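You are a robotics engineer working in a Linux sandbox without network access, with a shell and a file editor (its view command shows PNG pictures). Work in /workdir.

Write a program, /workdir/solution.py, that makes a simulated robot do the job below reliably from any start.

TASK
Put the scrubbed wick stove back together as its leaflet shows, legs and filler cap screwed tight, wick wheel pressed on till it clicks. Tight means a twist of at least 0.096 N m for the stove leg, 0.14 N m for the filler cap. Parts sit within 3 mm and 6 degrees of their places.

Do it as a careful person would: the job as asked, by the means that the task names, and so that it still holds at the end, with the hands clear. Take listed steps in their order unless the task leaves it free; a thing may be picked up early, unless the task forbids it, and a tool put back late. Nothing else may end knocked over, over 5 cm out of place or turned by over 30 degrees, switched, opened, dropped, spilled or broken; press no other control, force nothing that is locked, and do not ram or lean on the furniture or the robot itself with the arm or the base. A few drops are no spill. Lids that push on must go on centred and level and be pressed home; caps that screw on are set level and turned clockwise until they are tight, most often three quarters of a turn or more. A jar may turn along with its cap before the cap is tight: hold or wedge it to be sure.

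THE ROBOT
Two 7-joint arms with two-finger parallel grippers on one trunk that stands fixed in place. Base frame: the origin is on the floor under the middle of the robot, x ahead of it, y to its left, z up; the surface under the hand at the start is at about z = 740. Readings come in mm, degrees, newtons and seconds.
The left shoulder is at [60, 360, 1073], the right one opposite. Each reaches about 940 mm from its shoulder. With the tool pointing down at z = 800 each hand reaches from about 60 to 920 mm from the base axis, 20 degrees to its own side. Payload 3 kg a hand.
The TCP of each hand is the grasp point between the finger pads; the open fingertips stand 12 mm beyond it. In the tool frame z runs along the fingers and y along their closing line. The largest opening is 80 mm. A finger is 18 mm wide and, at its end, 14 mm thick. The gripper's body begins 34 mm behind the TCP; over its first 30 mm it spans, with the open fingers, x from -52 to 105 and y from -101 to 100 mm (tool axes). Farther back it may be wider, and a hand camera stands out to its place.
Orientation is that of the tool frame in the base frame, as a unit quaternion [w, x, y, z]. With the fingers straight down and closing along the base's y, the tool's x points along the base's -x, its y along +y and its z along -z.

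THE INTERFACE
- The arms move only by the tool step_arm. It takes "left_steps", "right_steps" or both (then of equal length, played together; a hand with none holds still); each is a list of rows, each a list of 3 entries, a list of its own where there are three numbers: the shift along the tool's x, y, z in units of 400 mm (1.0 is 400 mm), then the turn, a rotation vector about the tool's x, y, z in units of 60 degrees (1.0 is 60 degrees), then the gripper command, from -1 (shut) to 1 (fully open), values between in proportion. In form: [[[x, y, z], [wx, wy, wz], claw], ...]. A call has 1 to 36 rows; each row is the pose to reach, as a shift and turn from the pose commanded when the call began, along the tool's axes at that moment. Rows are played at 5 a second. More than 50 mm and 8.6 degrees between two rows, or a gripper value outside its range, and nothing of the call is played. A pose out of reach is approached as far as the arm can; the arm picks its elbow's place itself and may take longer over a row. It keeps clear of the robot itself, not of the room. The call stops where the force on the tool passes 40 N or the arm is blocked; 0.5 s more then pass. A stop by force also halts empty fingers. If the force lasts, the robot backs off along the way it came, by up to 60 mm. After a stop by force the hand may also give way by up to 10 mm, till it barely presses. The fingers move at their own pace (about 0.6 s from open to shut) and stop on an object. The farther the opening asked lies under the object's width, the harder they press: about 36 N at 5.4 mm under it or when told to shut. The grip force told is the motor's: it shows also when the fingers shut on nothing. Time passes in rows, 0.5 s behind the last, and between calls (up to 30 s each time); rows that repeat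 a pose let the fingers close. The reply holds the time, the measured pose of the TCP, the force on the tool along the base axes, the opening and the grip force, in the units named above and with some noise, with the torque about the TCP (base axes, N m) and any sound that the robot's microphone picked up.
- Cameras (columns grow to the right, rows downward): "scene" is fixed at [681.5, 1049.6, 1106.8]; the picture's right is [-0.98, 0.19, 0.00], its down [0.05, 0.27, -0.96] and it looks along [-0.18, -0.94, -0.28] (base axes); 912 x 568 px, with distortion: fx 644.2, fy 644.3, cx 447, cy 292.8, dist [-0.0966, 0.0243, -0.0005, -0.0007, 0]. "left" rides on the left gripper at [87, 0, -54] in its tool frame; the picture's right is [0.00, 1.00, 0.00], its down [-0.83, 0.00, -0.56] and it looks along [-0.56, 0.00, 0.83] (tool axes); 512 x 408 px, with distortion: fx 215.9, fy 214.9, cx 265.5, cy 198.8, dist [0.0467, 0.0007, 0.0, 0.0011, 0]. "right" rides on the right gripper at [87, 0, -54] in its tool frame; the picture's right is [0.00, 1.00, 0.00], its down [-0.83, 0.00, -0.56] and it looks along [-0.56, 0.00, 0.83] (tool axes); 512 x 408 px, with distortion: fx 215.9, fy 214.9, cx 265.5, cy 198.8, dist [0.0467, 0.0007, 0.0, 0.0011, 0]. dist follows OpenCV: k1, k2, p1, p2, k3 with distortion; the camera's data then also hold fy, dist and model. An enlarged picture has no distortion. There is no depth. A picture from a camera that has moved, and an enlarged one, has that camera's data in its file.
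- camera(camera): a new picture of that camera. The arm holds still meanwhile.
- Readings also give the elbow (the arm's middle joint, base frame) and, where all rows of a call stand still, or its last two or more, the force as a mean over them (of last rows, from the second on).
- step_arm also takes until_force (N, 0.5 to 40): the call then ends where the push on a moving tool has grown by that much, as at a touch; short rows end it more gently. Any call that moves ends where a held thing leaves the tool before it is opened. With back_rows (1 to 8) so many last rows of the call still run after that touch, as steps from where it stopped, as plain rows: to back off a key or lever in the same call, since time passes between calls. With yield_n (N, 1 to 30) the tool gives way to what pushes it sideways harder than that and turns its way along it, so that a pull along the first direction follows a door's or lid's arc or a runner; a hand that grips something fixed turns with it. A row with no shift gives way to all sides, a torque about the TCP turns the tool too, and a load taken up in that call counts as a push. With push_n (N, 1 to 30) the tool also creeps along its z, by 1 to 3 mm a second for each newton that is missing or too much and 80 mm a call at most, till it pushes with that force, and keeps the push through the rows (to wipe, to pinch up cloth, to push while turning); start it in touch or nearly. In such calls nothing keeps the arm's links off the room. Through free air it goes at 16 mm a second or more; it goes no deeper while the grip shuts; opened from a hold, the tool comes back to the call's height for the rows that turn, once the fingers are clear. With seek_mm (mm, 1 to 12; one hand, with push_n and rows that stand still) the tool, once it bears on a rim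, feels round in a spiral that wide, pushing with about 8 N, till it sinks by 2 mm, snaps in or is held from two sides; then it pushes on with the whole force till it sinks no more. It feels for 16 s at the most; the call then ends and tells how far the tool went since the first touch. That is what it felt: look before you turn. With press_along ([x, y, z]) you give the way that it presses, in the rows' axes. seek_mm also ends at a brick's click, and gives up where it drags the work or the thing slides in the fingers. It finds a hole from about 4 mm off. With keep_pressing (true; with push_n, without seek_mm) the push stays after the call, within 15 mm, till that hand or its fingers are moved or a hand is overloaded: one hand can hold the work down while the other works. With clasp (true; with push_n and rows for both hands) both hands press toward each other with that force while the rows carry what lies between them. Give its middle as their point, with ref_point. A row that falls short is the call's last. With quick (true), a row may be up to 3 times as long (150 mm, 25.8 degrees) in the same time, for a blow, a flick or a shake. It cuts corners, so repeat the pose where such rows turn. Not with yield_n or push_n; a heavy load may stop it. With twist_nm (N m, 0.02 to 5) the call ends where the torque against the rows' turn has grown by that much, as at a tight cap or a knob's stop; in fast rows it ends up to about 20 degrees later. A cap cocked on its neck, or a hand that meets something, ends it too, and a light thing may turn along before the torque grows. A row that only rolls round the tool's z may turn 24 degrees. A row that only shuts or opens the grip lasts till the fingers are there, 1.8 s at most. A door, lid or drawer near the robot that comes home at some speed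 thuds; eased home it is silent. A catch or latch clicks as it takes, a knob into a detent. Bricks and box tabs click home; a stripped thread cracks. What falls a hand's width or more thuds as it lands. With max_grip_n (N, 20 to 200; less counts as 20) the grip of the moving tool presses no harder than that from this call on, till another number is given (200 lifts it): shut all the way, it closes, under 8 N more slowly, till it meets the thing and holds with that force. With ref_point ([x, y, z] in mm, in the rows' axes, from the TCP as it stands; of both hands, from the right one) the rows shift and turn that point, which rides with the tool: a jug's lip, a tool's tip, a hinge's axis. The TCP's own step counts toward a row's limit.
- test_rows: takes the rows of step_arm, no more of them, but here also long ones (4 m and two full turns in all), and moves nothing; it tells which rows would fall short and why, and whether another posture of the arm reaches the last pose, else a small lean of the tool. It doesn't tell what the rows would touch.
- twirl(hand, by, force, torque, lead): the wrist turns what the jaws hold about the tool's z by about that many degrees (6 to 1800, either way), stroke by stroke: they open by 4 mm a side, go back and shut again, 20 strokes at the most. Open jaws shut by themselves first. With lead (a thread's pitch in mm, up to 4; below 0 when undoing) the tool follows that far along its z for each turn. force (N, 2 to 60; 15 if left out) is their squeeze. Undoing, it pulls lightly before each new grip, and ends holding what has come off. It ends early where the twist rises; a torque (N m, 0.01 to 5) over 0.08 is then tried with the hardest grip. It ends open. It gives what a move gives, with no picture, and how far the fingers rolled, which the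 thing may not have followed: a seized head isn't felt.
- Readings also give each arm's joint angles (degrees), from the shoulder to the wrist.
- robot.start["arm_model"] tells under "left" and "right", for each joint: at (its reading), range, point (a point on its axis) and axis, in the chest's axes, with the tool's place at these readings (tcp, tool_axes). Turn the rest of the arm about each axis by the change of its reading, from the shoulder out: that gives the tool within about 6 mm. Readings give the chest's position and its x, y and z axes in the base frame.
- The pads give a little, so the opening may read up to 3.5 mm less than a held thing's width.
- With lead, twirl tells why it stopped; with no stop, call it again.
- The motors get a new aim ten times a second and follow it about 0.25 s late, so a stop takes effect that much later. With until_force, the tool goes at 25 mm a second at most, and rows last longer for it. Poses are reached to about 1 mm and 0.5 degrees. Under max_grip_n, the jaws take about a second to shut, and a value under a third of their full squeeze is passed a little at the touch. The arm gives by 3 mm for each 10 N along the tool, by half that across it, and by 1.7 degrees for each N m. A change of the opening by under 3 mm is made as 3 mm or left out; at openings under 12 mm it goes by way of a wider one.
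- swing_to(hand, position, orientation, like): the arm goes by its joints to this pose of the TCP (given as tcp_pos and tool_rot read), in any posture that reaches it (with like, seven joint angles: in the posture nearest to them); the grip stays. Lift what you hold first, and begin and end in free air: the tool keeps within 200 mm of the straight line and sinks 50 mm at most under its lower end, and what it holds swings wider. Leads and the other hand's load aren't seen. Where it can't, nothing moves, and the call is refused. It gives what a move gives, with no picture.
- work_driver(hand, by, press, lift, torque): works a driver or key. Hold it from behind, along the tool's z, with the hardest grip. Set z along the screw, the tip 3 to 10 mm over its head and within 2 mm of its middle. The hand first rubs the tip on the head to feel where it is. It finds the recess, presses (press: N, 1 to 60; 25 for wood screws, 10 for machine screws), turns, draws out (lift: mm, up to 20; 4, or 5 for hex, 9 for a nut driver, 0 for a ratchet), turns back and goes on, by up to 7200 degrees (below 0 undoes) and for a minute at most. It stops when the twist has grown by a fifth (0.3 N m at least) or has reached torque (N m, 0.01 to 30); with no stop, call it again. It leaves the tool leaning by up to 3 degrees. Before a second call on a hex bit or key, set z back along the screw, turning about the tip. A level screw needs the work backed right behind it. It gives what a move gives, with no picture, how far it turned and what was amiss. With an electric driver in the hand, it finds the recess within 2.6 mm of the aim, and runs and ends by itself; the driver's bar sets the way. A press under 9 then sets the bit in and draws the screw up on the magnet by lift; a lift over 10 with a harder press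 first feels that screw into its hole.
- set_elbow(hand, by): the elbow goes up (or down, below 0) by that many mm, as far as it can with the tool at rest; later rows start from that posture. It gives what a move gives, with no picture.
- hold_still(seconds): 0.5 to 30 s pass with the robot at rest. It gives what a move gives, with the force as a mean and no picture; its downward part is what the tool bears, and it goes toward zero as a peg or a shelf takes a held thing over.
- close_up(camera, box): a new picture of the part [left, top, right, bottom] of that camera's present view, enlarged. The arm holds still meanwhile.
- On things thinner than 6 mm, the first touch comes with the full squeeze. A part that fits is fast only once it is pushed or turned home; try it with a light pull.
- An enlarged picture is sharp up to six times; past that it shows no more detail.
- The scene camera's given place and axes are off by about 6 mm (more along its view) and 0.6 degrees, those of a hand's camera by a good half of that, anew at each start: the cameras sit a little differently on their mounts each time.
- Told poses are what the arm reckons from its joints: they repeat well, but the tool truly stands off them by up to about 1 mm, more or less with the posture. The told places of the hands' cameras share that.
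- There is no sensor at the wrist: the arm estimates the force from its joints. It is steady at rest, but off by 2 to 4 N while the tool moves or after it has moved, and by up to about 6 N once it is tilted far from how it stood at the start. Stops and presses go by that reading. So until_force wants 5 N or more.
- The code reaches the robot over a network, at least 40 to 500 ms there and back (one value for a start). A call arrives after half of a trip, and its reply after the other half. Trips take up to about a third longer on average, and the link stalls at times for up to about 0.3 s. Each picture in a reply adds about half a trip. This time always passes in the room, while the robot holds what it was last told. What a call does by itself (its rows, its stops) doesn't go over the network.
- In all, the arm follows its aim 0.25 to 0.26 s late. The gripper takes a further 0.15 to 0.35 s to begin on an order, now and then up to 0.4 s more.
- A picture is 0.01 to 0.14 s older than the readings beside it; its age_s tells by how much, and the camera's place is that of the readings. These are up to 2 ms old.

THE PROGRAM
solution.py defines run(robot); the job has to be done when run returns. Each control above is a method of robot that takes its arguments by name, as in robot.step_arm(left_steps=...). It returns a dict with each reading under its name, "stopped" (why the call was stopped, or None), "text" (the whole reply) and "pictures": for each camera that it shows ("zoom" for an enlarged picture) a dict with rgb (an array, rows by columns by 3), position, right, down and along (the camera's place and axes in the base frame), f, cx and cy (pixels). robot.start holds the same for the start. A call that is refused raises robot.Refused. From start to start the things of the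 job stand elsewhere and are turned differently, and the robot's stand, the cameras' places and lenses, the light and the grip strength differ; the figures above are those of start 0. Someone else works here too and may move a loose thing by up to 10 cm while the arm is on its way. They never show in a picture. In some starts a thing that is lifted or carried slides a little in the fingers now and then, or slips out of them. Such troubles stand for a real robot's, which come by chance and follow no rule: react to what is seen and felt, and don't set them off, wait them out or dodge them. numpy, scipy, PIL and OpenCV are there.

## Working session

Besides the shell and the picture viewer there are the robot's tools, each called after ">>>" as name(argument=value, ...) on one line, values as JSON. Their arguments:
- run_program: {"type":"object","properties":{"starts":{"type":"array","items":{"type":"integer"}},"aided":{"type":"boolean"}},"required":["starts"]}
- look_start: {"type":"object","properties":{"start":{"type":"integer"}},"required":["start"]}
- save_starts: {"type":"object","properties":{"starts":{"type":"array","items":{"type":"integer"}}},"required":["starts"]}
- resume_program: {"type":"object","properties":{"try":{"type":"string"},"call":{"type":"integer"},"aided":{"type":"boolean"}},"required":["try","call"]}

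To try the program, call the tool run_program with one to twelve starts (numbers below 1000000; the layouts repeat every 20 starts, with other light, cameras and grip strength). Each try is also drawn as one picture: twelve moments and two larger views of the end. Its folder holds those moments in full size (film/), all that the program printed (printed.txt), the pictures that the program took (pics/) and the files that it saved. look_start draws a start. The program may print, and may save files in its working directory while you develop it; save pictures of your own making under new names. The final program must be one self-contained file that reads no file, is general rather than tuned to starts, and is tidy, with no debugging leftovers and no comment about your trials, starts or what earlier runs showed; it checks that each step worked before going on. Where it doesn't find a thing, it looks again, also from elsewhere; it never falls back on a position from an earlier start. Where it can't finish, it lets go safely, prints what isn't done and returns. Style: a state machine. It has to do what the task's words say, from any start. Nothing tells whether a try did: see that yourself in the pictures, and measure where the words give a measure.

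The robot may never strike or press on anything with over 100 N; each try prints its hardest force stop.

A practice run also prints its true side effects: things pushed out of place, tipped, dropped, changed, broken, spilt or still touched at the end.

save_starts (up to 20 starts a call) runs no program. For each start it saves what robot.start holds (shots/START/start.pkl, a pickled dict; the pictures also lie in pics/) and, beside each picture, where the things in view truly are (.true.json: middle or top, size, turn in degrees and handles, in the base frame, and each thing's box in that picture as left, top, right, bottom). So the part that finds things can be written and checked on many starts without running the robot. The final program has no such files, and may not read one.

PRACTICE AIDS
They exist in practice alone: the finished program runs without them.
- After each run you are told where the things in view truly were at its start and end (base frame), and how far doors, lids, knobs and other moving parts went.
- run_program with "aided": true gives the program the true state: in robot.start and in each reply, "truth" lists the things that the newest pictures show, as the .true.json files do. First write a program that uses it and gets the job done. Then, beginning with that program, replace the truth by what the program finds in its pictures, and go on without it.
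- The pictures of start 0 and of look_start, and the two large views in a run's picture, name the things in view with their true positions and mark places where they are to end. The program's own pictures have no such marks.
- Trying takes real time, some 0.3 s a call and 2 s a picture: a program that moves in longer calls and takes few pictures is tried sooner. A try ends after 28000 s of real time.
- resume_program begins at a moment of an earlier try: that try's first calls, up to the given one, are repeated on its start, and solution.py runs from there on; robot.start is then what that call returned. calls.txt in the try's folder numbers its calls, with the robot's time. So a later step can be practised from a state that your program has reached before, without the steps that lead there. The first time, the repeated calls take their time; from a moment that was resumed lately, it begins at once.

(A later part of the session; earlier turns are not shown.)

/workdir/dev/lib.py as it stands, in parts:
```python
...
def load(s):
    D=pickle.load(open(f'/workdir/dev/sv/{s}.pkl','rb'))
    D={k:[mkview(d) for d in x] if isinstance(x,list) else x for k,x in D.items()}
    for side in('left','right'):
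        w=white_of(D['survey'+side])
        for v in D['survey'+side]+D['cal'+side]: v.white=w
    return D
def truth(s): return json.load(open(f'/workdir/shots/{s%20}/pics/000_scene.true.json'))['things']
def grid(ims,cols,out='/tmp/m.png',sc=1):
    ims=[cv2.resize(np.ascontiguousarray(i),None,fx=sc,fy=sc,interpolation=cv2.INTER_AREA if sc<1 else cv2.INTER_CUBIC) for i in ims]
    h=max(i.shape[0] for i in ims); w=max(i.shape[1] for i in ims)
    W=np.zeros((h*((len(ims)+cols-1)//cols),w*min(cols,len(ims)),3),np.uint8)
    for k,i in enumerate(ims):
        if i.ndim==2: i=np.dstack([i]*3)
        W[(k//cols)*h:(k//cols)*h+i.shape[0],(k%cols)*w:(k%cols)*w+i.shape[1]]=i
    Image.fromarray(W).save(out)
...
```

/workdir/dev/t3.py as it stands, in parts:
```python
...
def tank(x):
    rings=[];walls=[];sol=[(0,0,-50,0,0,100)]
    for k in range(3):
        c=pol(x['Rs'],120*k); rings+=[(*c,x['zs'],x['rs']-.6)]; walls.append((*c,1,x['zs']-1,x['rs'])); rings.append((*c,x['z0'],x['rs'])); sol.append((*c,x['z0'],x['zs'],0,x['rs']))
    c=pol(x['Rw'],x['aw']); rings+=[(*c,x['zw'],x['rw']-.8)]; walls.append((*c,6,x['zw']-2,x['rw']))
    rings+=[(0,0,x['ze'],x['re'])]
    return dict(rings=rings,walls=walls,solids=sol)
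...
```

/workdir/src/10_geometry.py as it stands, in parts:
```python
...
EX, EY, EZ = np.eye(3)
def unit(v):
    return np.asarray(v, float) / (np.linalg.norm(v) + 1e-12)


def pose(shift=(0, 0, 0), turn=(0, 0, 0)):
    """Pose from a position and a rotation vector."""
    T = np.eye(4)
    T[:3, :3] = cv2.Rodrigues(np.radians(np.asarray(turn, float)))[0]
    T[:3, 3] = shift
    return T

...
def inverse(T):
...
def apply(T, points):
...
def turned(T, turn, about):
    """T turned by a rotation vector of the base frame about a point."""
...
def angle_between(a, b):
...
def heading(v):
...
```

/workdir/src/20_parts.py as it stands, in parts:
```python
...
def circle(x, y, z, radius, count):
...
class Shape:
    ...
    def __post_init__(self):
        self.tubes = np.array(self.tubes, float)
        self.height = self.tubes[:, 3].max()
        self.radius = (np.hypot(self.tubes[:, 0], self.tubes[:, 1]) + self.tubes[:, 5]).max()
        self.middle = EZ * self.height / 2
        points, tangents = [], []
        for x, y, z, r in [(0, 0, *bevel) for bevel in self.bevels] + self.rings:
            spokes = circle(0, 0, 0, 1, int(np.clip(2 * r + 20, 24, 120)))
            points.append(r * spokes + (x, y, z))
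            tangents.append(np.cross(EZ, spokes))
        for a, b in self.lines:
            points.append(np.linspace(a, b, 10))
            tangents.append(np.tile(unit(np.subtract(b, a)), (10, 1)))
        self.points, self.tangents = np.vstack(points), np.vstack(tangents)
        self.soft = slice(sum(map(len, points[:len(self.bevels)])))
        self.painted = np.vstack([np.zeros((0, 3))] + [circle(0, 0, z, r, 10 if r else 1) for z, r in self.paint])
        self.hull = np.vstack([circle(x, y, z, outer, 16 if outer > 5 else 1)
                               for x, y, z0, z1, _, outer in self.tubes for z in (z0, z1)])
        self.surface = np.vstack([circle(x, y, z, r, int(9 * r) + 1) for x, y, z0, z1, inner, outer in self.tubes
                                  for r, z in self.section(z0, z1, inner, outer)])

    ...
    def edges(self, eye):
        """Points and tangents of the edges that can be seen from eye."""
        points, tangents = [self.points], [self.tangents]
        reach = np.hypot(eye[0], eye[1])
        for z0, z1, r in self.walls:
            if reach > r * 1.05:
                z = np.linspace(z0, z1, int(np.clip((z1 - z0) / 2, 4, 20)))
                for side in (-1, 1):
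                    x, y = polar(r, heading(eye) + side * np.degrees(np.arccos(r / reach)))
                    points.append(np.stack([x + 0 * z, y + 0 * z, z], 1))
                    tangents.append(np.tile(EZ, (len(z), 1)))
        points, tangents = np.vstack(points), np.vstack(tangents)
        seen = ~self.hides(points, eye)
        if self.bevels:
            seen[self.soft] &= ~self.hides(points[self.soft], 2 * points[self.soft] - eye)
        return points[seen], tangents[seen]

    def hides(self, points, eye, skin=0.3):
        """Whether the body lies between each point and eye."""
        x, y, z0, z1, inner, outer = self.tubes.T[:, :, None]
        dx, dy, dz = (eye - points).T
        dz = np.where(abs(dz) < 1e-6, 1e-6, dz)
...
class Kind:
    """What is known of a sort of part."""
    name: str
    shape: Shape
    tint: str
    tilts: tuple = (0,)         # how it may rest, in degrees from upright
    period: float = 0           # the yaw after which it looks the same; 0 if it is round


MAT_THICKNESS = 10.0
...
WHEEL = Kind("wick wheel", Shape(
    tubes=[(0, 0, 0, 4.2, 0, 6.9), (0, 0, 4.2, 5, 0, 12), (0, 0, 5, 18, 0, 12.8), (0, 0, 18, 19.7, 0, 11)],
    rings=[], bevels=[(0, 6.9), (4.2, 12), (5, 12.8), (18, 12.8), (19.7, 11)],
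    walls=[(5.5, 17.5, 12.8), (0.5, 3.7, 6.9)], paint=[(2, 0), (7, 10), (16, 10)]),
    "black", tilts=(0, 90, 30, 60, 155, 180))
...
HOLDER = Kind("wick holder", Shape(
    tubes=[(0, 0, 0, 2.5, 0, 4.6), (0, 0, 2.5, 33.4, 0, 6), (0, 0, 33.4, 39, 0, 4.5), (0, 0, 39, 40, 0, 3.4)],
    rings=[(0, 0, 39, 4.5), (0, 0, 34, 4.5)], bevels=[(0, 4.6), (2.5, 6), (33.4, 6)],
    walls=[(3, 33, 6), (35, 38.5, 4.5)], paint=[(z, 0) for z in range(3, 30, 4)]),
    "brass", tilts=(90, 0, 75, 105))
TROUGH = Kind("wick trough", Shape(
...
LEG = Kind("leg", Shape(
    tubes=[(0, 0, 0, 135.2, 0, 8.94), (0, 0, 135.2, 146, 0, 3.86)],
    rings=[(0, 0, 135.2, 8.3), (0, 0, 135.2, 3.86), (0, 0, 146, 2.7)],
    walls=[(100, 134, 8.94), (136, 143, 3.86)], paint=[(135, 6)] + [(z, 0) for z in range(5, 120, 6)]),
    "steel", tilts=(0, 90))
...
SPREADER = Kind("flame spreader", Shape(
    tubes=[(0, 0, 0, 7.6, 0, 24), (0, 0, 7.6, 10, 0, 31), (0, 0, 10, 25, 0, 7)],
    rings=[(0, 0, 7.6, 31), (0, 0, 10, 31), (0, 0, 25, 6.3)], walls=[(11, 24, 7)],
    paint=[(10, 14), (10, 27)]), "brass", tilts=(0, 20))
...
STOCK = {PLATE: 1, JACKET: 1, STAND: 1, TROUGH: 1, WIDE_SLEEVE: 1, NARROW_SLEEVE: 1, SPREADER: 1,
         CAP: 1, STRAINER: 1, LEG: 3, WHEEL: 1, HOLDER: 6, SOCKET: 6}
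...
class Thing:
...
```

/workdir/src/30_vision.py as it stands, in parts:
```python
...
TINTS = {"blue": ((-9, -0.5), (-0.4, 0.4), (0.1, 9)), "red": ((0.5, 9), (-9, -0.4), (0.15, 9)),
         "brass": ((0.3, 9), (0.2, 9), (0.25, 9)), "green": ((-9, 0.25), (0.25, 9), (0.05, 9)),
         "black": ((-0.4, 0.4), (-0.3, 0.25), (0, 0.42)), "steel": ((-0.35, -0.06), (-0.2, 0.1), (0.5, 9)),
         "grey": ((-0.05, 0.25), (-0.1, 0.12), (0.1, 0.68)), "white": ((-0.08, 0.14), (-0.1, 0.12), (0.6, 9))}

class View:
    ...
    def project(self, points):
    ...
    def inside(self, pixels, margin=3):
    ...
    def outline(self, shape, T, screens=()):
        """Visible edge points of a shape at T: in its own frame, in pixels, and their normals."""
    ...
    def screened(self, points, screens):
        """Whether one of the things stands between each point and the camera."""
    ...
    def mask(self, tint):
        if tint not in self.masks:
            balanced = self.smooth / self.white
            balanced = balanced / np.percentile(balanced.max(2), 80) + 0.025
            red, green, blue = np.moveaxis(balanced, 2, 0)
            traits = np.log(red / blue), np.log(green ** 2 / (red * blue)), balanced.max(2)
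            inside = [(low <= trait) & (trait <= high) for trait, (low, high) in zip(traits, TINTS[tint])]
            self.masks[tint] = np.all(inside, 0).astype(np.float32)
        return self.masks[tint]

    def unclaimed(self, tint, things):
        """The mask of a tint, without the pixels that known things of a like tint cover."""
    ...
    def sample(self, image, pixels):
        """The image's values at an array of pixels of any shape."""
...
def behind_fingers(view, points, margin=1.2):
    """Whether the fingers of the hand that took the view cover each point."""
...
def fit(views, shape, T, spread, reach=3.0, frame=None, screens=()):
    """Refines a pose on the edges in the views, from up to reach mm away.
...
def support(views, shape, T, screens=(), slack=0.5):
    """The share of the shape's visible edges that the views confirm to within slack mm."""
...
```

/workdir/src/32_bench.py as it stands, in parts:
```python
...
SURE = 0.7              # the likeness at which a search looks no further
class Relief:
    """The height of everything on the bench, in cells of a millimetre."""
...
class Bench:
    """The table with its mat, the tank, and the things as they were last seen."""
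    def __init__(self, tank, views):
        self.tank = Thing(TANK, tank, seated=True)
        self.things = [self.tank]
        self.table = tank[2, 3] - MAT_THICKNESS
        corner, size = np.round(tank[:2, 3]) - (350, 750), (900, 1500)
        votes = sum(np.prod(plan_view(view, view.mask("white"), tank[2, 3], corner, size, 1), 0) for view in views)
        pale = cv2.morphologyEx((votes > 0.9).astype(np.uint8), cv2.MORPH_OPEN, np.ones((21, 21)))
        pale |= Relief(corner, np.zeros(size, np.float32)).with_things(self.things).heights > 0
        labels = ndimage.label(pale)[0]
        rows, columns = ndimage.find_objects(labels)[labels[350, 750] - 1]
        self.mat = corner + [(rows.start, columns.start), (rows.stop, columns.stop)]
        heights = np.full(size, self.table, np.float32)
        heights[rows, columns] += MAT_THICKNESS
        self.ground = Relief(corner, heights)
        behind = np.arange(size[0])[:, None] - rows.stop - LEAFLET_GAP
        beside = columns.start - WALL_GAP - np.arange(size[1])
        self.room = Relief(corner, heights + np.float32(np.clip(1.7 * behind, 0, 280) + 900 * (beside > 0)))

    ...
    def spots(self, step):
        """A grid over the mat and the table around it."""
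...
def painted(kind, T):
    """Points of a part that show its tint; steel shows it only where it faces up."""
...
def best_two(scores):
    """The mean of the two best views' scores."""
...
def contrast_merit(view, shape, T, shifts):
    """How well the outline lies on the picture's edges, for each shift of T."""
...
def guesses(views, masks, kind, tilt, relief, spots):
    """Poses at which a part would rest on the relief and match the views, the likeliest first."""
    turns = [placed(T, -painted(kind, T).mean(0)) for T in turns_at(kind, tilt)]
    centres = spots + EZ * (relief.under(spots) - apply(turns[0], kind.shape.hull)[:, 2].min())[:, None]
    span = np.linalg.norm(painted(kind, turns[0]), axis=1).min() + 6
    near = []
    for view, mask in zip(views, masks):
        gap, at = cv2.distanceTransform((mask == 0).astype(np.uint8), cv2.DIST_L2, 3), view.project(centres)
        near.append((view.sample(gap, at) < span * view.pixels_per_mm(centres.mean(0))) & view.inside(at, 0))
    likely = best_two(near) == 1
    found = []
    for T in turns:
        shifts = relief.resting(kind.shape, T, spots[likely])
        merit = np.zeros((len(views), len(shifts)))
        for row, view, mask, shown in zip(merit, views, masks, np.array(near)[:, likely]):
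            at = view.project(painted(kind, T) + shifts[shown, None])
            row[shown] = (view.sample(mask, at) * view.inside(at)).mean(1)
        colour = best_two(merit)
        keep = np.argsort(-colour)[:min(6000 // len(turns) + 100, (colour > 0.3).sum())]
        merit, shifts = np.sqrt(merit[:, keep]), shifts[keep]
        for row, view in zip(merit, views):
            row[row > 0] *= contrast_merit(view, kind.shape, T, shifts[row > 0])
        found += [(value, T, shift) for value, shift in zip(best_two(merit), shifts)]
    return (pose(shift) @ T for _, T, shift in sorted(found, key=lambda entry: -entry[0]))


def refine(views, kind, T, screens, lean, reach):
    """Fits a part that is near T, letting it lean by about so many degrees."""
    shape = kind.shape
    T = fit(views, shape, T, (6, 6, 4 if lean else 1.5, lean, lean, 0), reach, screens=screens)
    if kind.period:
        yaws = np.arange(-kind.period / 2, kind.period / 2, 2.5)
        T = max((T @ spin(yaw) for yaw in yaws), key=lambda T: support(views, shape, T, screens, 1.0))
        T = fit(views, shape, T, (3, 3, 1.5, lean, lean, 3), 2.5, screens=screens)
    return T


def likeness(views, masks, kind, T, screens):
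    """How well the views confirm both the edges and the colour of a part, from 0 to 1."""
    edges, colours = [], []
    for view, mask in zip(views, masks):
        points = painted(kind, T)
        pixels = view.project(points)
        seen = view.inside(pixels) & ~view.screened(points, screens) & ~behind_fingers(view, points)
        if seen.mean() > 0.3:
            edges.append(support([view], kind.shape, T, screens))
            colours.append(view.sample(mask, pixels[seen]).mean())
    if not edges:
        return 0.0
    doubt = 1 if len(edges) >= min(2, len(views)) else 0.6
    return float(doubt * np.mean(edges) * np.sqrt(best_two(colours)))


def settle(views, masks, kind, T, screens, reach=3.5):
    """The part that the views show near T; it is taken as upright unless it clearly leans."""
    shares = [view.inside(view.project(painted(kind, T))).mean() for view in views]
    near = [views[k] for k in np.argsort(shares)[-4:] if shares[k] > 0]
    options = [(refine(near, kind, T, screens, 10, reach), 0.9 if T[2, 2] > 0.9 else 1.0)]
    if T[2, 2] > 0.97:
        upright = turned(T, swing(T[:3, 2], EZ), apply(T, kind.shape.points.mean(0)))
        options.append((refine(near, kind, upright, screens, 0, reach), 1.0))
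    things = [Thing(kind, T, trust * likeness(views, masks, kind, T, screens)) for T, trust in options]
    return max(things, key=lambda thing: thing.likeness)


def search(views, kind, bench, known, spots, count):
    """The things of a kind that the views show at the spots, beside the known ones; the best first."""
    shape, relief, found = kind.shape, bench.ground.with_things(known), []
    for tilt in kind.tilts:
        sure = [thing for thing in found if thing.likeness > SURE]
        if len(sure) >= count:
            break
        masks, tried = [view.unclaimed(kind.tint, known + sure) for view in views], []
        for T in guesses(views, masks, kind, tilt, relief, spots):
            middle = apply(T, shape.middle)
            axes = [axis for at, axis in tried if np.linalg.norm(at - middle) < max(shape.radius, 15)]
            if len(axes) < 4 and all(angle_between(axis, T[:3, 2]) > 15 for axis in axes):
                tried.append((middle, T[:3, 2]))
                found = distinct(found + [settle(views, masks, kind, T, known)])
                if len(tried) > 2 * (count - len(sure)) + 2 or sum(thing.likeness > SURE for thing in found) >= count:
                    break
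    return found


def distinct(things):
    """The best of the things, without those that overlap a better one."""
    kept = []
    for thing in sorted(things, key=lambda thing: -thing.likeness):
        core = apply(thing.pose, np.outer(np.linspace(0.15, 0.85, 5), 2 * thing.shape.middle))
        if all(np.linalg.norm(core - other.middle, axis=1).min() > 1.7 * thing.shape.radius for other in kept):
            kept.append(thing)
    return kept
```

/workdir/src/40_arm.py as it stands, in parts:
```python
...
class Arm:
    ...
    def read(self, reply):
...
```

```bash
cd /workdir; cat > dev/t11.py <<'E'
exec(open('/workdir/dev/lib.py').read())
ims=[]
for s in (21,23,28):
    D=load(s); views=D['surveyleft']+D['surveyright']; tank=D['tankright']
    b=Bench(tank,views); tr=[t for t in truth(s) if 'holder' in t['name']]
    masks=[v.unclaimed('brass',b.things) for v in views]
    f=search(views,HOLDER,b,b.things,b.spots(2.5),6)
    print(s,'tank',tank[:3,3]); 
    for g in f[:8]: print('  found',g.middle,round(g.tilt),round(g.likeness,2),'err',round(min(np.linalg.norm(g.middle-t['centre']) for t in tr),1))
    for t in tr:
        if t['tilt']<1:
            g=settle(views,masks,HOLDER,pose(np.array(t['centre'])-EZ*20),b.things); print('  true',t['centre'],round(g.likeness,2))
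            if min(np.linalg.norm(g.middle-t['centre']) for g in f[:6])>4:
                for v,m in zip(views,masks):
                    c=v.project(g.middle)
                    if v.inside(c,5):
                        c=c.astype(int); a=np.pad(v.rgb,((30,30),(30,30),(0,0)))[c[1]:c[1]+60,c[0]:c[0]+60]; mm=np.pad(m,30)[c[1]:c[1]+60,c[0]:c[0]+60]
                        ims+= [a,(mm*255).astype(np.uint8)]
grid(ims,6,sc=4)
E
python dev/t11.py
```

```text
21 tank [ 455.9  -104.1   750.44]
  found [361.17 161.54 770.04] 0 0.76 err 0.6
  found [342.98 219.56 770.35] 0 0.76 err 0.7
  found [328.19 168.68 759.23] 0 0.74 err 1.0
  found [411.45  93.6  770.13] 0 0.73 err 0.8
  found [ 393.9  -405.48  756.83] 82 0.67 err 498.9
  found [326.46 273.96 759.51] 0 0.67 err 1.2
  found [ 746.6  -468.17  749.55] 106 0.67 err 654.2
  found [ 379.78 -397.61  762.82] 110 0.65 err 491.7
  true [328.0, 168.0, 760.0] 0.73
  true [361.0, 161.0, 770.0] 0.77
  true [326.0, 273.0, 760.0] 0.69
  true [343.0, 219.0, 770.0] 0.76
  true [411.0, 93.0, 770.0] 0.74
  true [383.0, 344.0, 760.0] 0.49
23 tank [454.9  -54.74 749.88]
  found [364.17 223.32 769.13] 0 0.81 err 1.2
  found [318.36 217.91 745.6 ] 91 0.78 err 1.4
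  found [324.93 120.26 758.96] 0 0.72 err 1.5
  found [ 415.52 -507.85  758.72] 0 0.64 err 632.4
  found [352.23 166.39 769.08] 0 0.64 err 1.3
  found [372.25 122.56 767.59] 3 0.6 err 2.6
  found [ 676.04 -500.57  750.25] 86 0.57 err 693.6
  found [ 649.82 -500.54  750.96] 92 0.57 err 682.5
  true [373.0, 123.0, 770.0] 0.58
  true [365.0, 223.0, 770.0] 0.81
  true [353.0, 166.0, 770.0] 0.66
  true [326.0, 120.0, 760.0] 0.7
  true [358.0, 397.0, 760.0] 0.59
28 tank [505.18 -54.17 749.85]
  found [554.29 133.69 770.61] 0 0.82 err 1.0
  found [404.73 261.85 769.22] 0 0.79 err 1.2
  found [477.52 210.89 769.51] 0 0.71 err 1.1
  found [ 392.45 -486.16  758.52] 89 0.7 err 630.4
  found [ 760.44 -422.04  748.15] 97 0.66 err 592.6
  found [ 368.61 -490.5   747.63] 96 0.66 err 636.0
  found [378.53 319.85 758.99] 0 0.66 err 1.4
  found [436.76 409.76 751.13] 104 0.63 err 6.1
  true [478.0, 210.0, 770.0] 0.73
  true [379.0, 319.0, 760.0] 0.66
  true [554.0, 133.0, 770.0] 0.81
  true [406.0, 144.0, 770.0] 0.56
  true [405.0, 261.0, 770.0] 0.78
```

View /tmp/m.png

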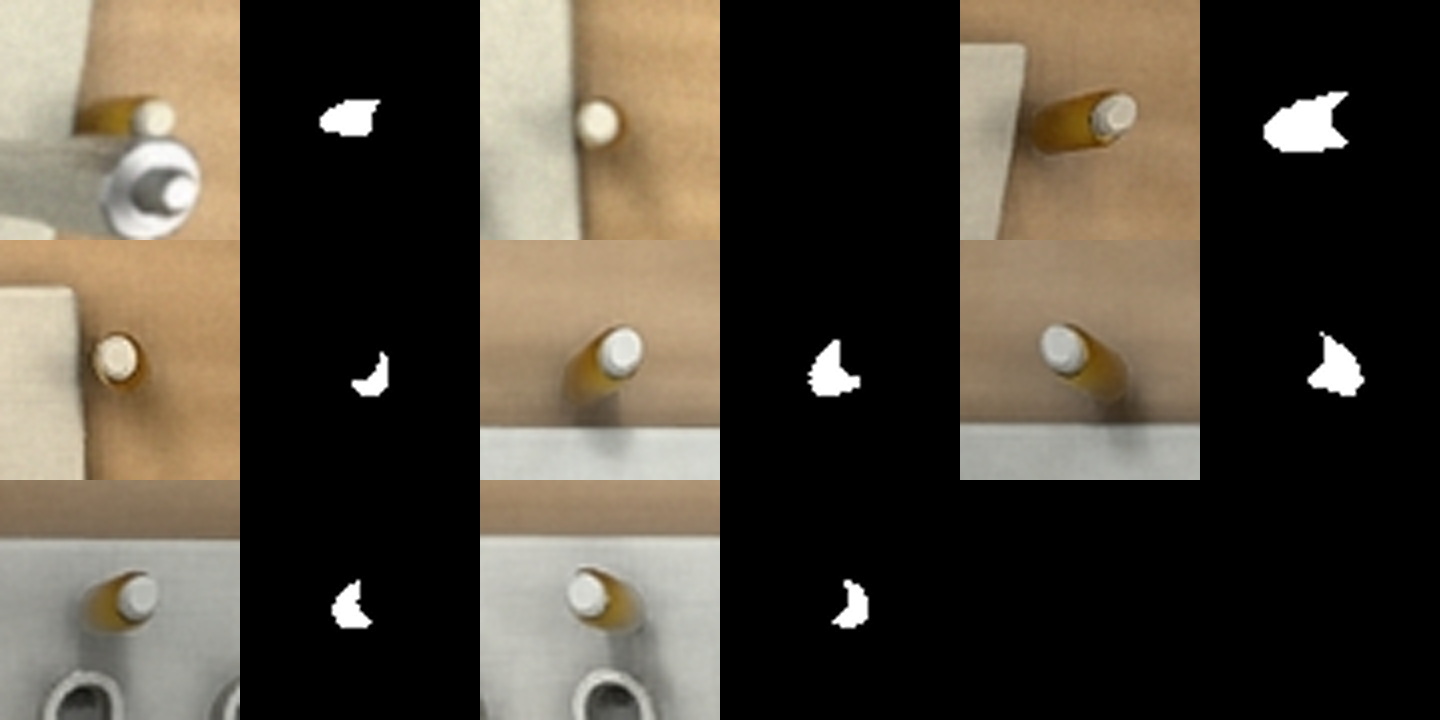

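```bash
cd /workdir; python - <<'E'
p='src/20_parts.py'; s=open(p).read()
s=s.replace('''    period: float = 0           # the yaw after which it looks the same; 0 if it is round
''','''    period: float = 0           # the yaw after which it looks the same; 0 if it is round
    wick: float = 0             # the height at which it is white; 0 if it has no wick
''')
s=s.replace('''paint=[(z, 0) for z in range(3, 30, 4)]),
    "brass", tilts=(90, 0, 75, 105))''','''paint=[(z, 0) for z in range(6, 23, 4)]),
    "brass", tilts=(90, 0, 75, 105), wick=37.5)''')
s=s.replace('''        self.hull = np.vstack(''','''        self.halo = circle(*self.middle, self.radius + 6, 16)
        self.hull = np.vstack(''')
s=s.replace('''        if self.bevels:
            seen[self.soft] &= ~self.hides(points[self.soft], 2 * points[self.soft] - eye)
        return points[seen], tangents[seen]
''','''        if self.bevels:
            seen[self.soft] = self.beside(points[self.soft], eye)
        return points[seen], tangents[seen]

    def beside(self, points, eye):
        """Whether each point is seen neither behind nor in front of the body."""
        return ~self.hides(2 * points - eye, eye)
''')
open(p,'w').write(s)
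p='src/30_vision.py'; s=open(p).read()
s=s.replace('''"white": ((-0.08, 0.14), (-0.1, 0.12), (0.6, 9))}''','''"white": ((-0.08, 0.14), (-0.1, 0.12), (0.6, 9)),
         "wick": ((-0.15, 0.22), (-0.15, 0.2), (0.45, 9))}''')
open(p,'w').write(s)
p='src/32_bench.py'; s=open(p).read()
old=s[s.index("def likeness"):s.index("def settle")]
new='''def likeness(views, masks, kind, T, screens):
    """How well the views confirm a part by its edges, its colour and its standing out, from 0 to 1."""
    shape, scores = kind.shape, []
    for view, mask in zip(views, masks):
        points = painted(kind, T)
        pixels = view.project(points)
        seen = view.inside(pixels) & ~view.screened(points, screens) & ~behind_fingers(view, points)
        if seen.mean() > 0.3:
            halo = view.project(apply(T, shape.halo[shape.beside(shape.halo, apply(inverse(T), view.eye))]))
            wick = view.sample(view.mask("wick"), view.project(apply(T, [EZ * kind.wick])))[0] if kind.wick else 1
            scores.append((support([view], shape, T, screens), view.sample(mask, pixels[seen]).mean(), wick,
                           view.sample(mask, halo).sum() / max(len(halo), 1)))
    if not scores:
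        return 0.0
    edges, colour, wick, halo = np.transpose(scores)
    doubt = 1 if len(scores) >= min(2, len(views)) else 0.6
    return float(doubt * edges.mean() * np.sqrt((colour.max() + best_two(colour)) / 2 * (0.3 + 0.7 * wick.mean())
                                                * min(1.2 - halo.mean(), 1)))


'''
s=s.replace(old,new)
old=s[s.index("    for tilt in kind.tilts:\n        sure"):s.index("def distinct")]
new='''    for rank, tilt in enumerate(kind.tilts):
        sure = [thing for thing in found if thing.likeness > SURE]
        if rank > 1 and len(sure) >= count:
            break
        masks, tried = [view.unclaimed(kind.tint, known + sure[:count - 1]) for view in views], []
        for T in guesses(views, masks, kind, tilt, relief, spots):
            middle = apply(T, shape.middle)
            axes = [axis for at, axis in tried if np.linalg.norm(at - middle) < max(shape.radius, 15)]
            if len(axes) < 3 and all(angle_between(axis, T[:3, 2]) > 15 for axis in axes):
                tried.append((middle, T[:3, 2]))
                found = distinct(found + [settle(views, masks, kind, T, known)])
                if len(tried) > 2 * max(count - len(sure), 0) + 2:
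                    break
    return found


'''
s=s.replace(old,new)
s=s.replace("likely = best_two(near) == 1","likely = best_two(near) >= (0.5 if kind.wick else 1)")
s=s.replace("(colour > 0.3).sum())]","(colour > 0.25).sum())]")
s=s.replace('''        for row, view in zip(merit, views):
            row[row > 0] *= contrast_merit(view, kind.shape, T, shifts[row > 0])
''','''        for row, view in zip(merit, views):
            row[row > 0] *= contrast_merit(view, kind.shape, T, shifts[row > 0])
            if kind.wick:
                row *= 0.3 + 0.7 * view.sample(view.mask("wick"), view.project(apply(T, EZ * kind.wick) + shifts))
''')
open(p,'w').write(s)
E
(time python dev/tsearch.py "[21,23,30,32]") > /tmp/a.txt 2>&1 & (time python dev/tsearch.py "[27,28,35,39]") > /tmp/b.txt 2>&1; wait; cat /tmp/a.txt /tmp/b.txt
```

```text
21 mat [[-115.0, -441.0], [246.0, 450.0]]
  wick holder      10.9s [0.83 0.8  0.79 0.76 0.72 0.58 0.58] [(14.5, 1, 0)]
23 mat [[-115.0, -440.0], [244.0, 449.0]]
  wick holder      13.0s [0.87 0.85 0.81 0.76 0.74 0.66 0.55] []
30 mat [[-115.0, -440.0], [244.0, 449.0]]
  wick holder      13.6s [0.89 0.88 0.76 0.71 0.68 0.67 0.46] [(5.5, 99, 90)]
32 mat [[-117.0, -440.0], [246.0, 442.0]]
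  wick holder      12.3s [0.74 0.67 0.65 0.58 0.58 0.56 0.51] []
  socket on the mat 3.0s [0.88 0.81 0.8  0.75 0.72 0.66 0.52] []

real	6m19.683s
user	6m9.859s
sys	0m2.087s
27 mat [[-115.0, -438.0], [244.0, 452.0]]
  wick wheel       7.0s [0.71 0.58] []
  wick holder      14.4s [0.85 0.83 0.8  0.75 0.71 0.56 0.55] [(34.5, 0, 90)]
28 mat [[-115.0, -440.0], [245.0, 450.0]]
  wick holder      9.1s [0.83 0.79 0.74 0.74 0.64 0.64 0.56] [(5.4, 104, 90)]
35 mat [[-115.0, -439.0], [246.0, 445.0]]
  wick holder      10.4s [0.83 0.82 0.77 0.74 0.72 0.66 0.61] []
39 mat [[-116.0, -439.0], [245.0, 452.0]]
  wick holder      5.8s [0.87 0.84 0.82 0.8  0.76 0.71 0.6 ] []

real	6m12.325s
user	5m59.684s
sys	0m2.366s
```

```bash
cd /workdir; cat > dev/t11.py <<'E'
exec(open('/workdir/dev/lib.py').read())
import os
ims=[]
for s in eval(sys.argv[1]):
    D=load(s); views=D['surveyleft']+D['surveyright']; tank=D['tankright']
    b=Bench(tank,views); tr=[t for t in truth(s) if 'holder' in t['name']]
    fn=f'/tmp/known{s}.pkl'
    if not os.path.exists(fn):
        for kind in (SPREADER,LEG,WHEEL): b.things+=search(views,kind,b,b.things,b.spots(3),STOCK[kind])[:STOCK[kind]]
        pickle.dump([(t.kind.name,t.pose) for t in b.things[1:]],open(fn,'wb'))
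    else: b.things+=[Thing([k for k in STOCK if k.name==n][0],T) for n,T in pickle.load(open(fn,'rb'))]
    masks=[v.unclaimed('brass',b.things) for v in views]
    t0=time.time(); f=search(views,HOLDER,b,b.things,b.spots(2.5),6)
    print(s,round(time.time()-t0),[(round(g.tilt),round(g.likeness,2),round(float(min(np.linalg.norm(g.middle-t['centre']) for t in tr)),1)) for g in f[:8]])
    cs=[np.array(t['centre']) for t in tr if min(np.linalg.norm(g.middle-t['centre']) for g in f[:6])>3.5]
    cs+=[g.middle for g in f[:7] if g.likeness>.5 and min(np.linalg.norm(g.middle-t['centre']) for t in tr)>20]
    for c0 in cs:
        row=[]
        for v,m in zip(views,masks):
            c=v.project(c0)
            if v.inside(c,5):
                sc=3; im=cv2.resize(v.rgb,None,fx=sc,fy=sc,interpolation=cv2.INTER_CUBIC)
                for g in f[:7]:
                    for u in v.outline(g.shape,g.pose)[1]: cv2.circle(im,(int(((u[0]+.5)*sc-.5)*8),int(((u[1]+.5)*sc-.5)*8)),5,(255,0,255),-1,cv2.LINE_AA,3)
                c=(c*sc).astype(int); row.append(np.pad(im,((100,100),(100,100),(0,0)))[c[1]:c[1]+200,c[0]:c[0]+200])
        ims+=(row+[0*row[0]]*3)[:3]
grid(ims,6,sc=1.2)
E
python dev/t11.py "[21,27,28,30,35]"
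```

```text
21 10 [(0, 0.83, 0.7), (0, 0.8, 0.7), (0, 0.79, 1.0), (0, 0.76, 1.0), (0, 0.72, 1.0), (1, 0.58, 14.5), (72, 0.53, 561.9), (91, 0.52, 14.2)]
27 11 [(0, 0.85, 0.9), (0, 0.83, 1.4), (0, 0.8, 1.5), (0, 0.75, 1.1), (0, 0.71, 1.9), (89, 0.51, 175.4), (93, 0.49, 465.6), (80, 0.43, 201.0)]
28 7 [(0, 0.83, 1.2), (0, 0.79, 1.0), (0, 0.74, 1.4), (0, 0.74, 1.1), (3, 0.64, 2.7), (104, 0.64, 5.4), (94, 0.56, 18.1), (91, 0.5, 215.1)]
30 10 [(0, 0.89, 1.3), (0, 0.88, 1.3), (95, 0.76, 4.3), (0, 0.76, 1.2), (3, 0.71, 0.8), (0, 0.67, 0.9), (0, 0.38, 408.4), (99, 0.37, 658.3)]
35 8 [(0, 0.83, 1.5), (0, 0.82, 1.6), (0, 0.77, 1.0), (0, 0.74, 1.8), (0, 0.72, 1.4), (0, 0.66, 2.0), (90, 0.54, 17.4), (99, 0.52, 14.1)]
```

View /tmp/m.png

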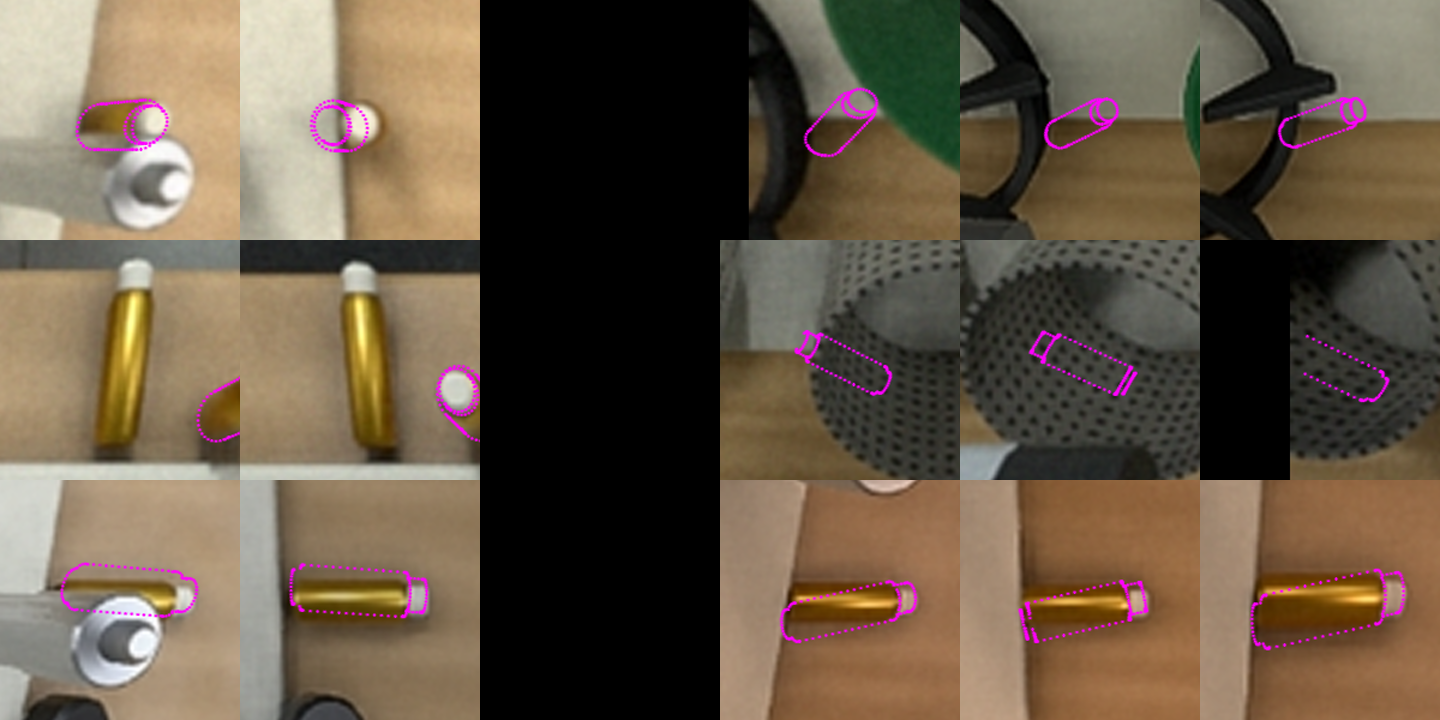

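```bash
cd /workdir; python - <<'E'
p='src/20_parts.py'; s=open(p).read()
s=s.replace("paint=[(z, 0) for z in range(6, 23, 4)]","paint=[(z, 3.3) for z in (8, 15, 22)]")
s=s.replace("circle(0, 0, z, r, 10 if r else 1) for z, r in self.paint","circle(0, 0, z, r, int(min(1 + 1.5 * r, 10))) for z, r in self.paint")
open(p,'w').write(s)
p='src/32_bench.py'; s=open(p).read()
s=s.replace("        self.ground = Relief(corner, heights)\n","        self.ground = Relief(corner, cv2.erode(heights, np.ones((9, 9))))\n")
open(p,'w').write(s)
E
python dev/t11.py "[21,27,28,30,35,23,32,39]"
```

```text
21 10 [(0, 0.81, 0.7), (0, 0.78, 0.7), (0, 0.76, 1.0), (0, 0.73, 0.8), (0, 0.71, 1.0), (84, 0.52, 12.5), (1, 0.51, 14.5), (91, 0.5, 570.4)]
27 15 [(0, 0.84, 0.9), (0, 0.8, 1.4), (0, 0.8, 1.4), (0, 0.74, 1.1), (0, 0.7, 1.9), (95, 0.46, 463.6), (105, 0.44, 463.3), (75, 0.4, 558.6)]
28 8 [(0, 0.81, 1.2), (0, 0.78, 1.0), (0, 0.73, 1.1), (0, 0.72, 1.4), (111, 0.69, 8.0), (3, 0.61, 2.3), (94, 0.49, 13.6), (90, 0.44, 18.2)]
30 13 [(0, 0.88, 1.3), (92, 0.87, 2.3), (0, 0.86, 1.3), (0, 0.72, 1.3), (0, 0.69, 0.8), (0, 0.67, 0.9), (97, 0.38, 659.3), (0, 0.36, 405.5)]
35 9 [(0, 0.81, 1.5), (0, 0.79, 1.6), (0, 0.77, 1.0), (0, 0.73, 1.4), (0, 0.71, 1.8), (3, 0.62, 2.3), (85, 0.46, 17.3), (83, 0.45, 155.5)]
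23 12 [(0, 0.83, 1.2), (0, 0.79, 1.5), (0, 0.75, 1.2), (0, 0.72, 1.1), (86, 0.72, 4.5), (0, 0.64, 1.3), (67, 0.44, 619.3), (109, 0.42, 695.6)]
32 14 [(0, 0.69, 2.3), (0, 0.66, 1.2), (0, 0.62, 2.1), (0, 0.56, 2.3), (2, 0.55, 2.8), (0, 0.54, 1.7), (82, 0.48, 576.8), (103, 0.47, 578.4)]
39 13 [(0, 0.87, 1.1), (0, 0.83, 1.0), (92, 0.83, 1.8), (0, 0.79, 0.4), (0, 0.74, 0.6), (0, 0.68, 0.8), (103, 0.51, 543.1), (93, 0.49, 624.5)]
```

View /tmp/m.png

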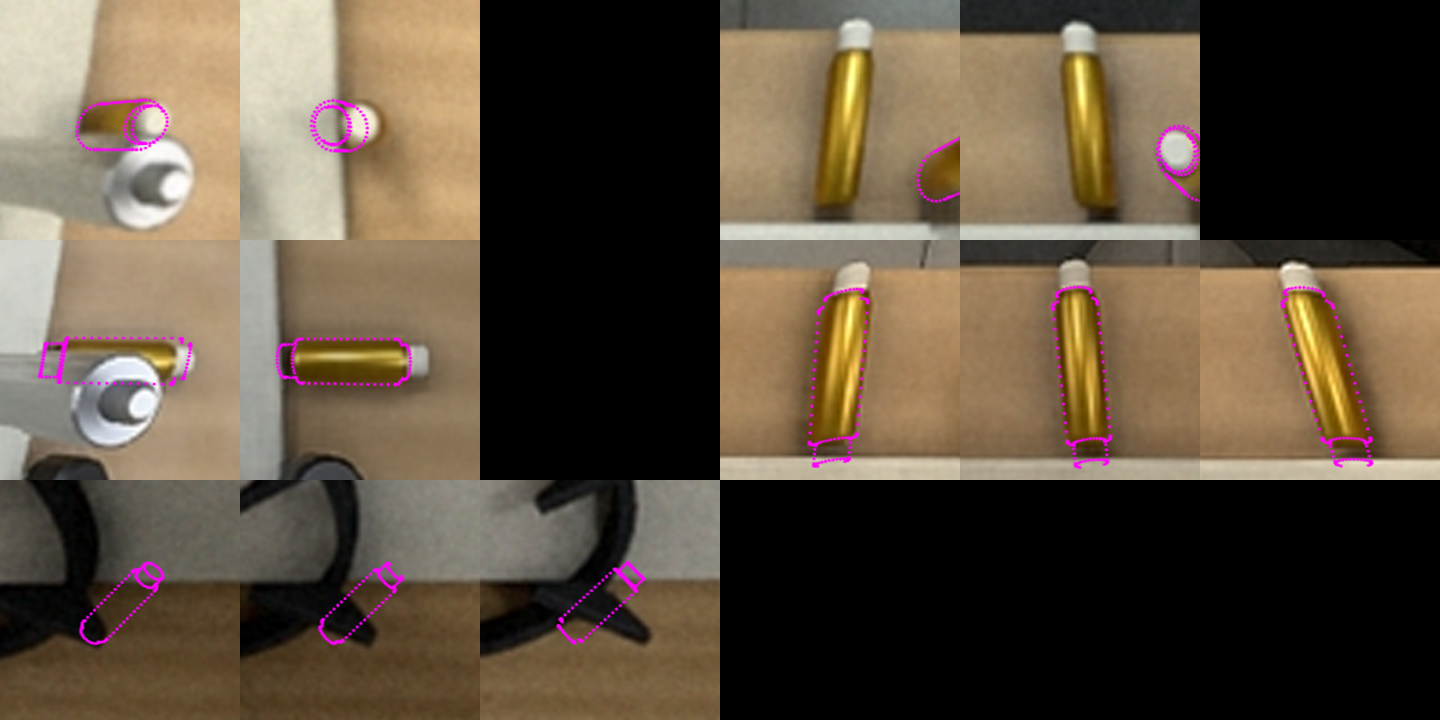

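```bash
cd /workdir; cat > dev/t12.py <<'E'
exec(open('/workdir/dev/lib.py').read())
ims=[]
for s,k in ((27,0),(27,11),(23,1),(23,7),(32,1),(39,11)):
    D=load(s); v=(D['surveyleft']+D['surveyright'])[k]
    bal=v.smooth/v.white; bal=bal/np.percentile(bal.max(2),80)+.025; r,g,b=np.moveaxis(bal,2,0)
    t=np.log(g*g/(r*b)); 
    lv=np.zeros_like(v.rgb); ok=np.log(r/b)>.3
    for th,c in ((.15,(0,0,160)),(.2,(0,160,160)),(.3,(0,200,0)),(.4,(255,255,0)),(.6,(255,0,0))): lv[ok&(t>th)&(bal.max(2)>.25)]=c
    lv[v.mask('wick')>0]=110
    ims+=[v.rgb,lv]
grid(ims,4,sc=.9)
E
python dev/t12.py
```

```text
(no output)
```

View /tmp/m.png

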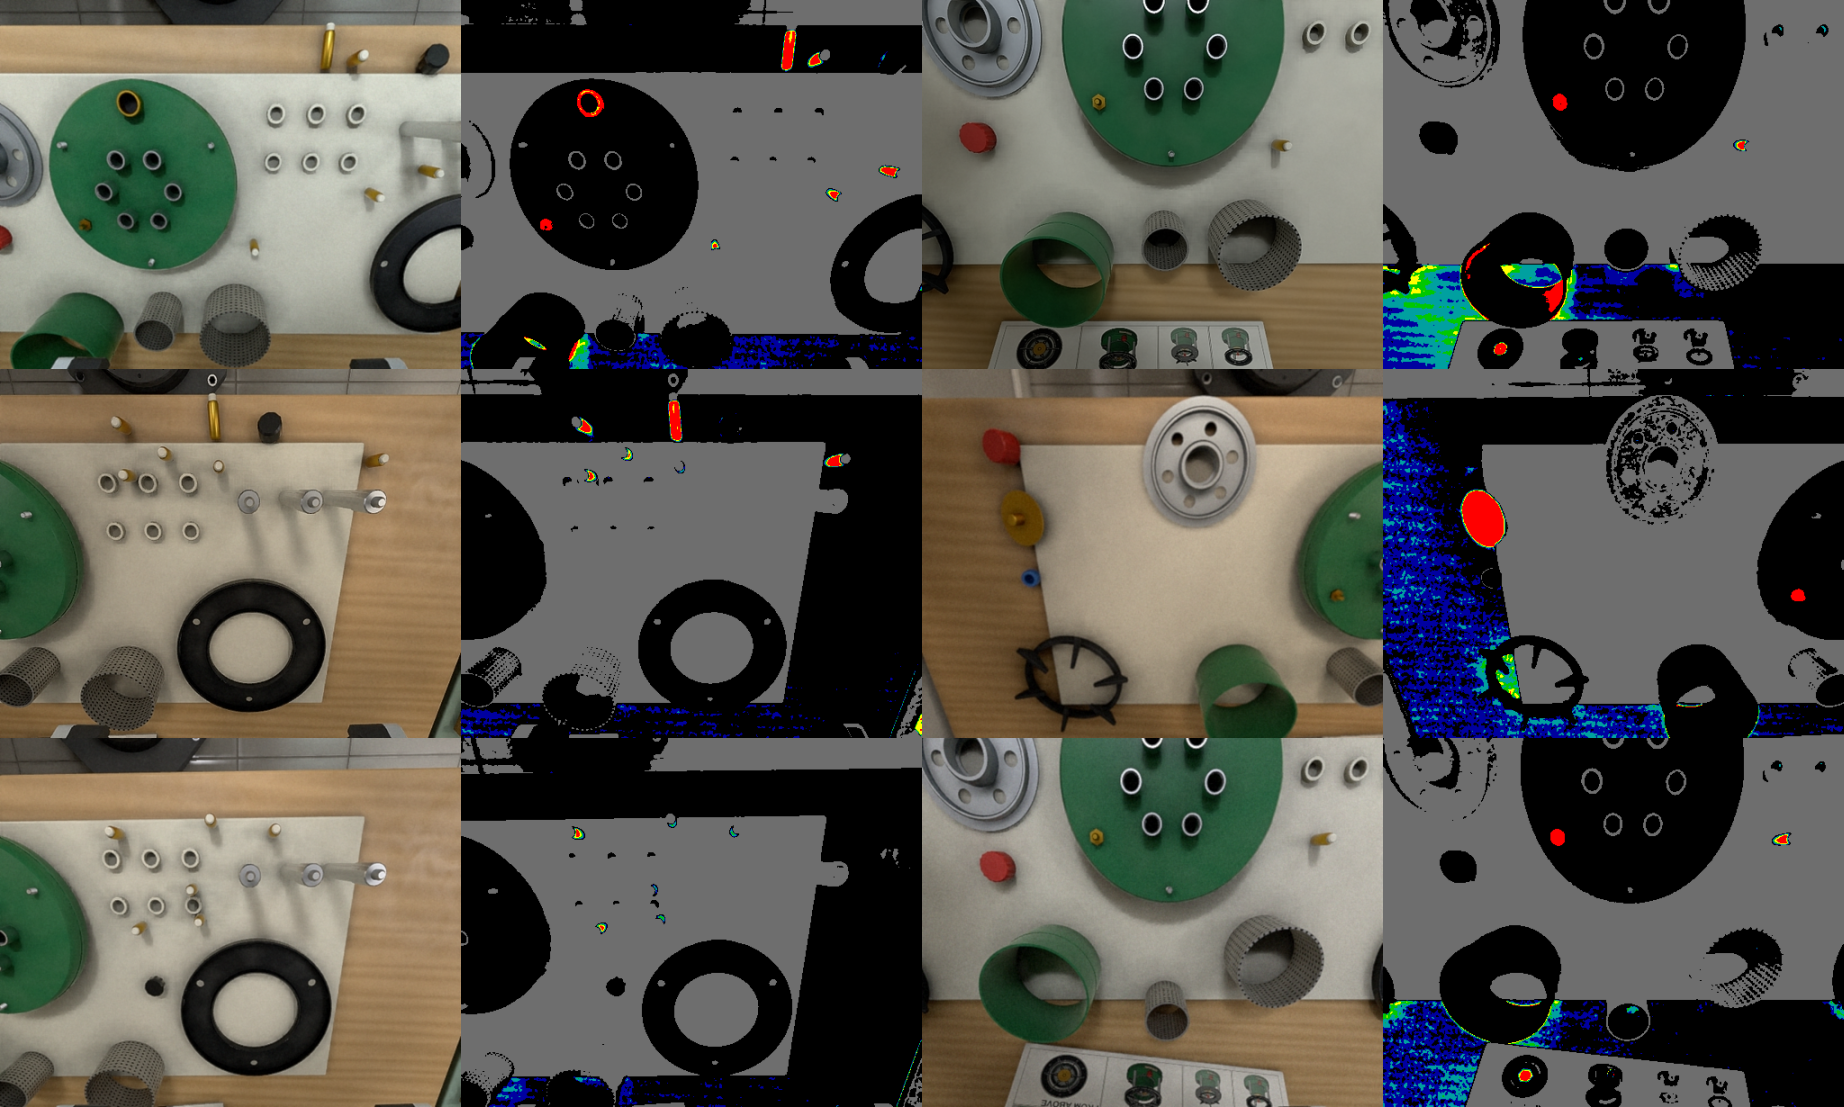

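```bash
cd /workdir; python - <<'E'
p='src/30_vision.py'; s=open(p).read()
s=s.replace('''            traits = np.log(red / blue), np.log(green ** 2 / (red * blue)), balanced.max(2)
''','''            traits = [np.log(red / blue), np.log(green ** 2 / (red * blue)), balanced.max(2)]
            if tint == "brass":     # shaded wood leans the same way, but less and over wide areas
                traits[1] -= np.clip(ndimage.grey_opening(cv2.blur(traits[1], (5, 5)), 15), 0, 0.35)
''')
s=s.replace('"brass": ((0.3, 9), (0.2, 9), (0.25, 9))','"brass": ((0.3, 9), (0.17, 9), (0.25, 9))')
open(p,'w').write(s)
p='src/32_bench.py'; s=open(p).read()
s=s.replace('''    things = [Thing(kind, T, trust''','''    elif abs(T[2, 2]) < 0.5:
        options.append((refine(near, kind, turned(T, EZ * 180, painted(kind, T).mean(0)), screens, 10, reach), 1.0))
    things = [Thing(kind, T, trust''')
s=s.replace("T = fit(views, shape, T, (6, 6, 4 if lean else 1.5, lean, lean, 0), reach, screens=screens)","""across = unit(np.cross(EZ, T[:3, 2] + 1e-3 * EX))
    frame = pose(apply(T, shape.middle), EZ * heading(across))
    turns = (lean / 3, 0, lean) if abs(T[2, 2]) < 0.1 else (lean, lean, 2 * lean * abs(T[:2, 2]).max())
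    T = fit(views, shape, T, (6, 6, 2.5 if lean else 1.5, *turns), reach, frame, screens)""")
open(p,'w').write(s)
E
python dev/t11.py "[21,27,28,30,35,23,32,39]"
```

```text
21 8 [(0, 0.81, 0.7), (0, 0.77, 0.6), (0, 0.73, 0.8), (0, 0.73, 1.0), (0, 0.71, 1.0), (91, 0.51, 15.4), (0, 0.5, 11.1), (90, 0.46, 13.6)]
27 11 [(90, 0.9, 1.8), (0, 0.84, 0.9), (0, 0.81, 1.4), (0, 0.8, 1.4), (0, 0.74, 1.1), (0, 0.69, 1.9), (73, 0.49, 200.9), (91, 0.46, 19.8)]
28 7 [(0, 0.81, 1.2), (0, 0.78, 1.0), (0, 0.73, 1.1), (0, 0.72, 1.4), (73, 0.67, 8.3), (0, 0.61, 1.3), (90, 0.54, 15.8), (0, 0.5, 14.5)]
30 11 [(0, 0.87, 1.3), (91, 0.86, 3.9), (0, 0.86, 1.3), (0, 0.72, 1.3), (0, 0.69, 0.8), (0, 0.67, 0.9), (103, 0.5, 10.5), (90, 0.47, 15.3)]
35 9 [(0, 0.81, 1.5), (0, 0.79, 1.6), (0, 0.77, 1.0), (0, 0.73, 1.4), (0, 0.71, 1.8), (3, 0.64, 2.0), (89, 0.47, 17.8), (91, 0.45, 15.5)]
23 8 [(0, 0.83, 1.2), (0, 0.79, 1.5), (0, 0.74, 1.2), (87, 0.72, 4.4), (0, 0.72, 1.1), (0, 0.65, 1.3), (90, 0.49, 16.1), (81, 0.47, 694.9)]
32 12 [(0, 0.69, 2.3), (0, 0.66, 1.2), (0, 0.63, 2.2), (0, 0.56, 2.3), (0, 0.54, 1.7), (0, 0.54, 2.7), (78, 0.5, 12.1), (90, 0.46, 17.0)]
39 5 [(0, 0.87, 1.1), (90, 0.84, 1.6), (0, 0.83, 1.0), (0, 0.79, 0.4), (0, 0.74, 0.6), (0, 0.71, 1.3), (91, 0.48, 14.5), (91, 0.48, 623.4)]
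```

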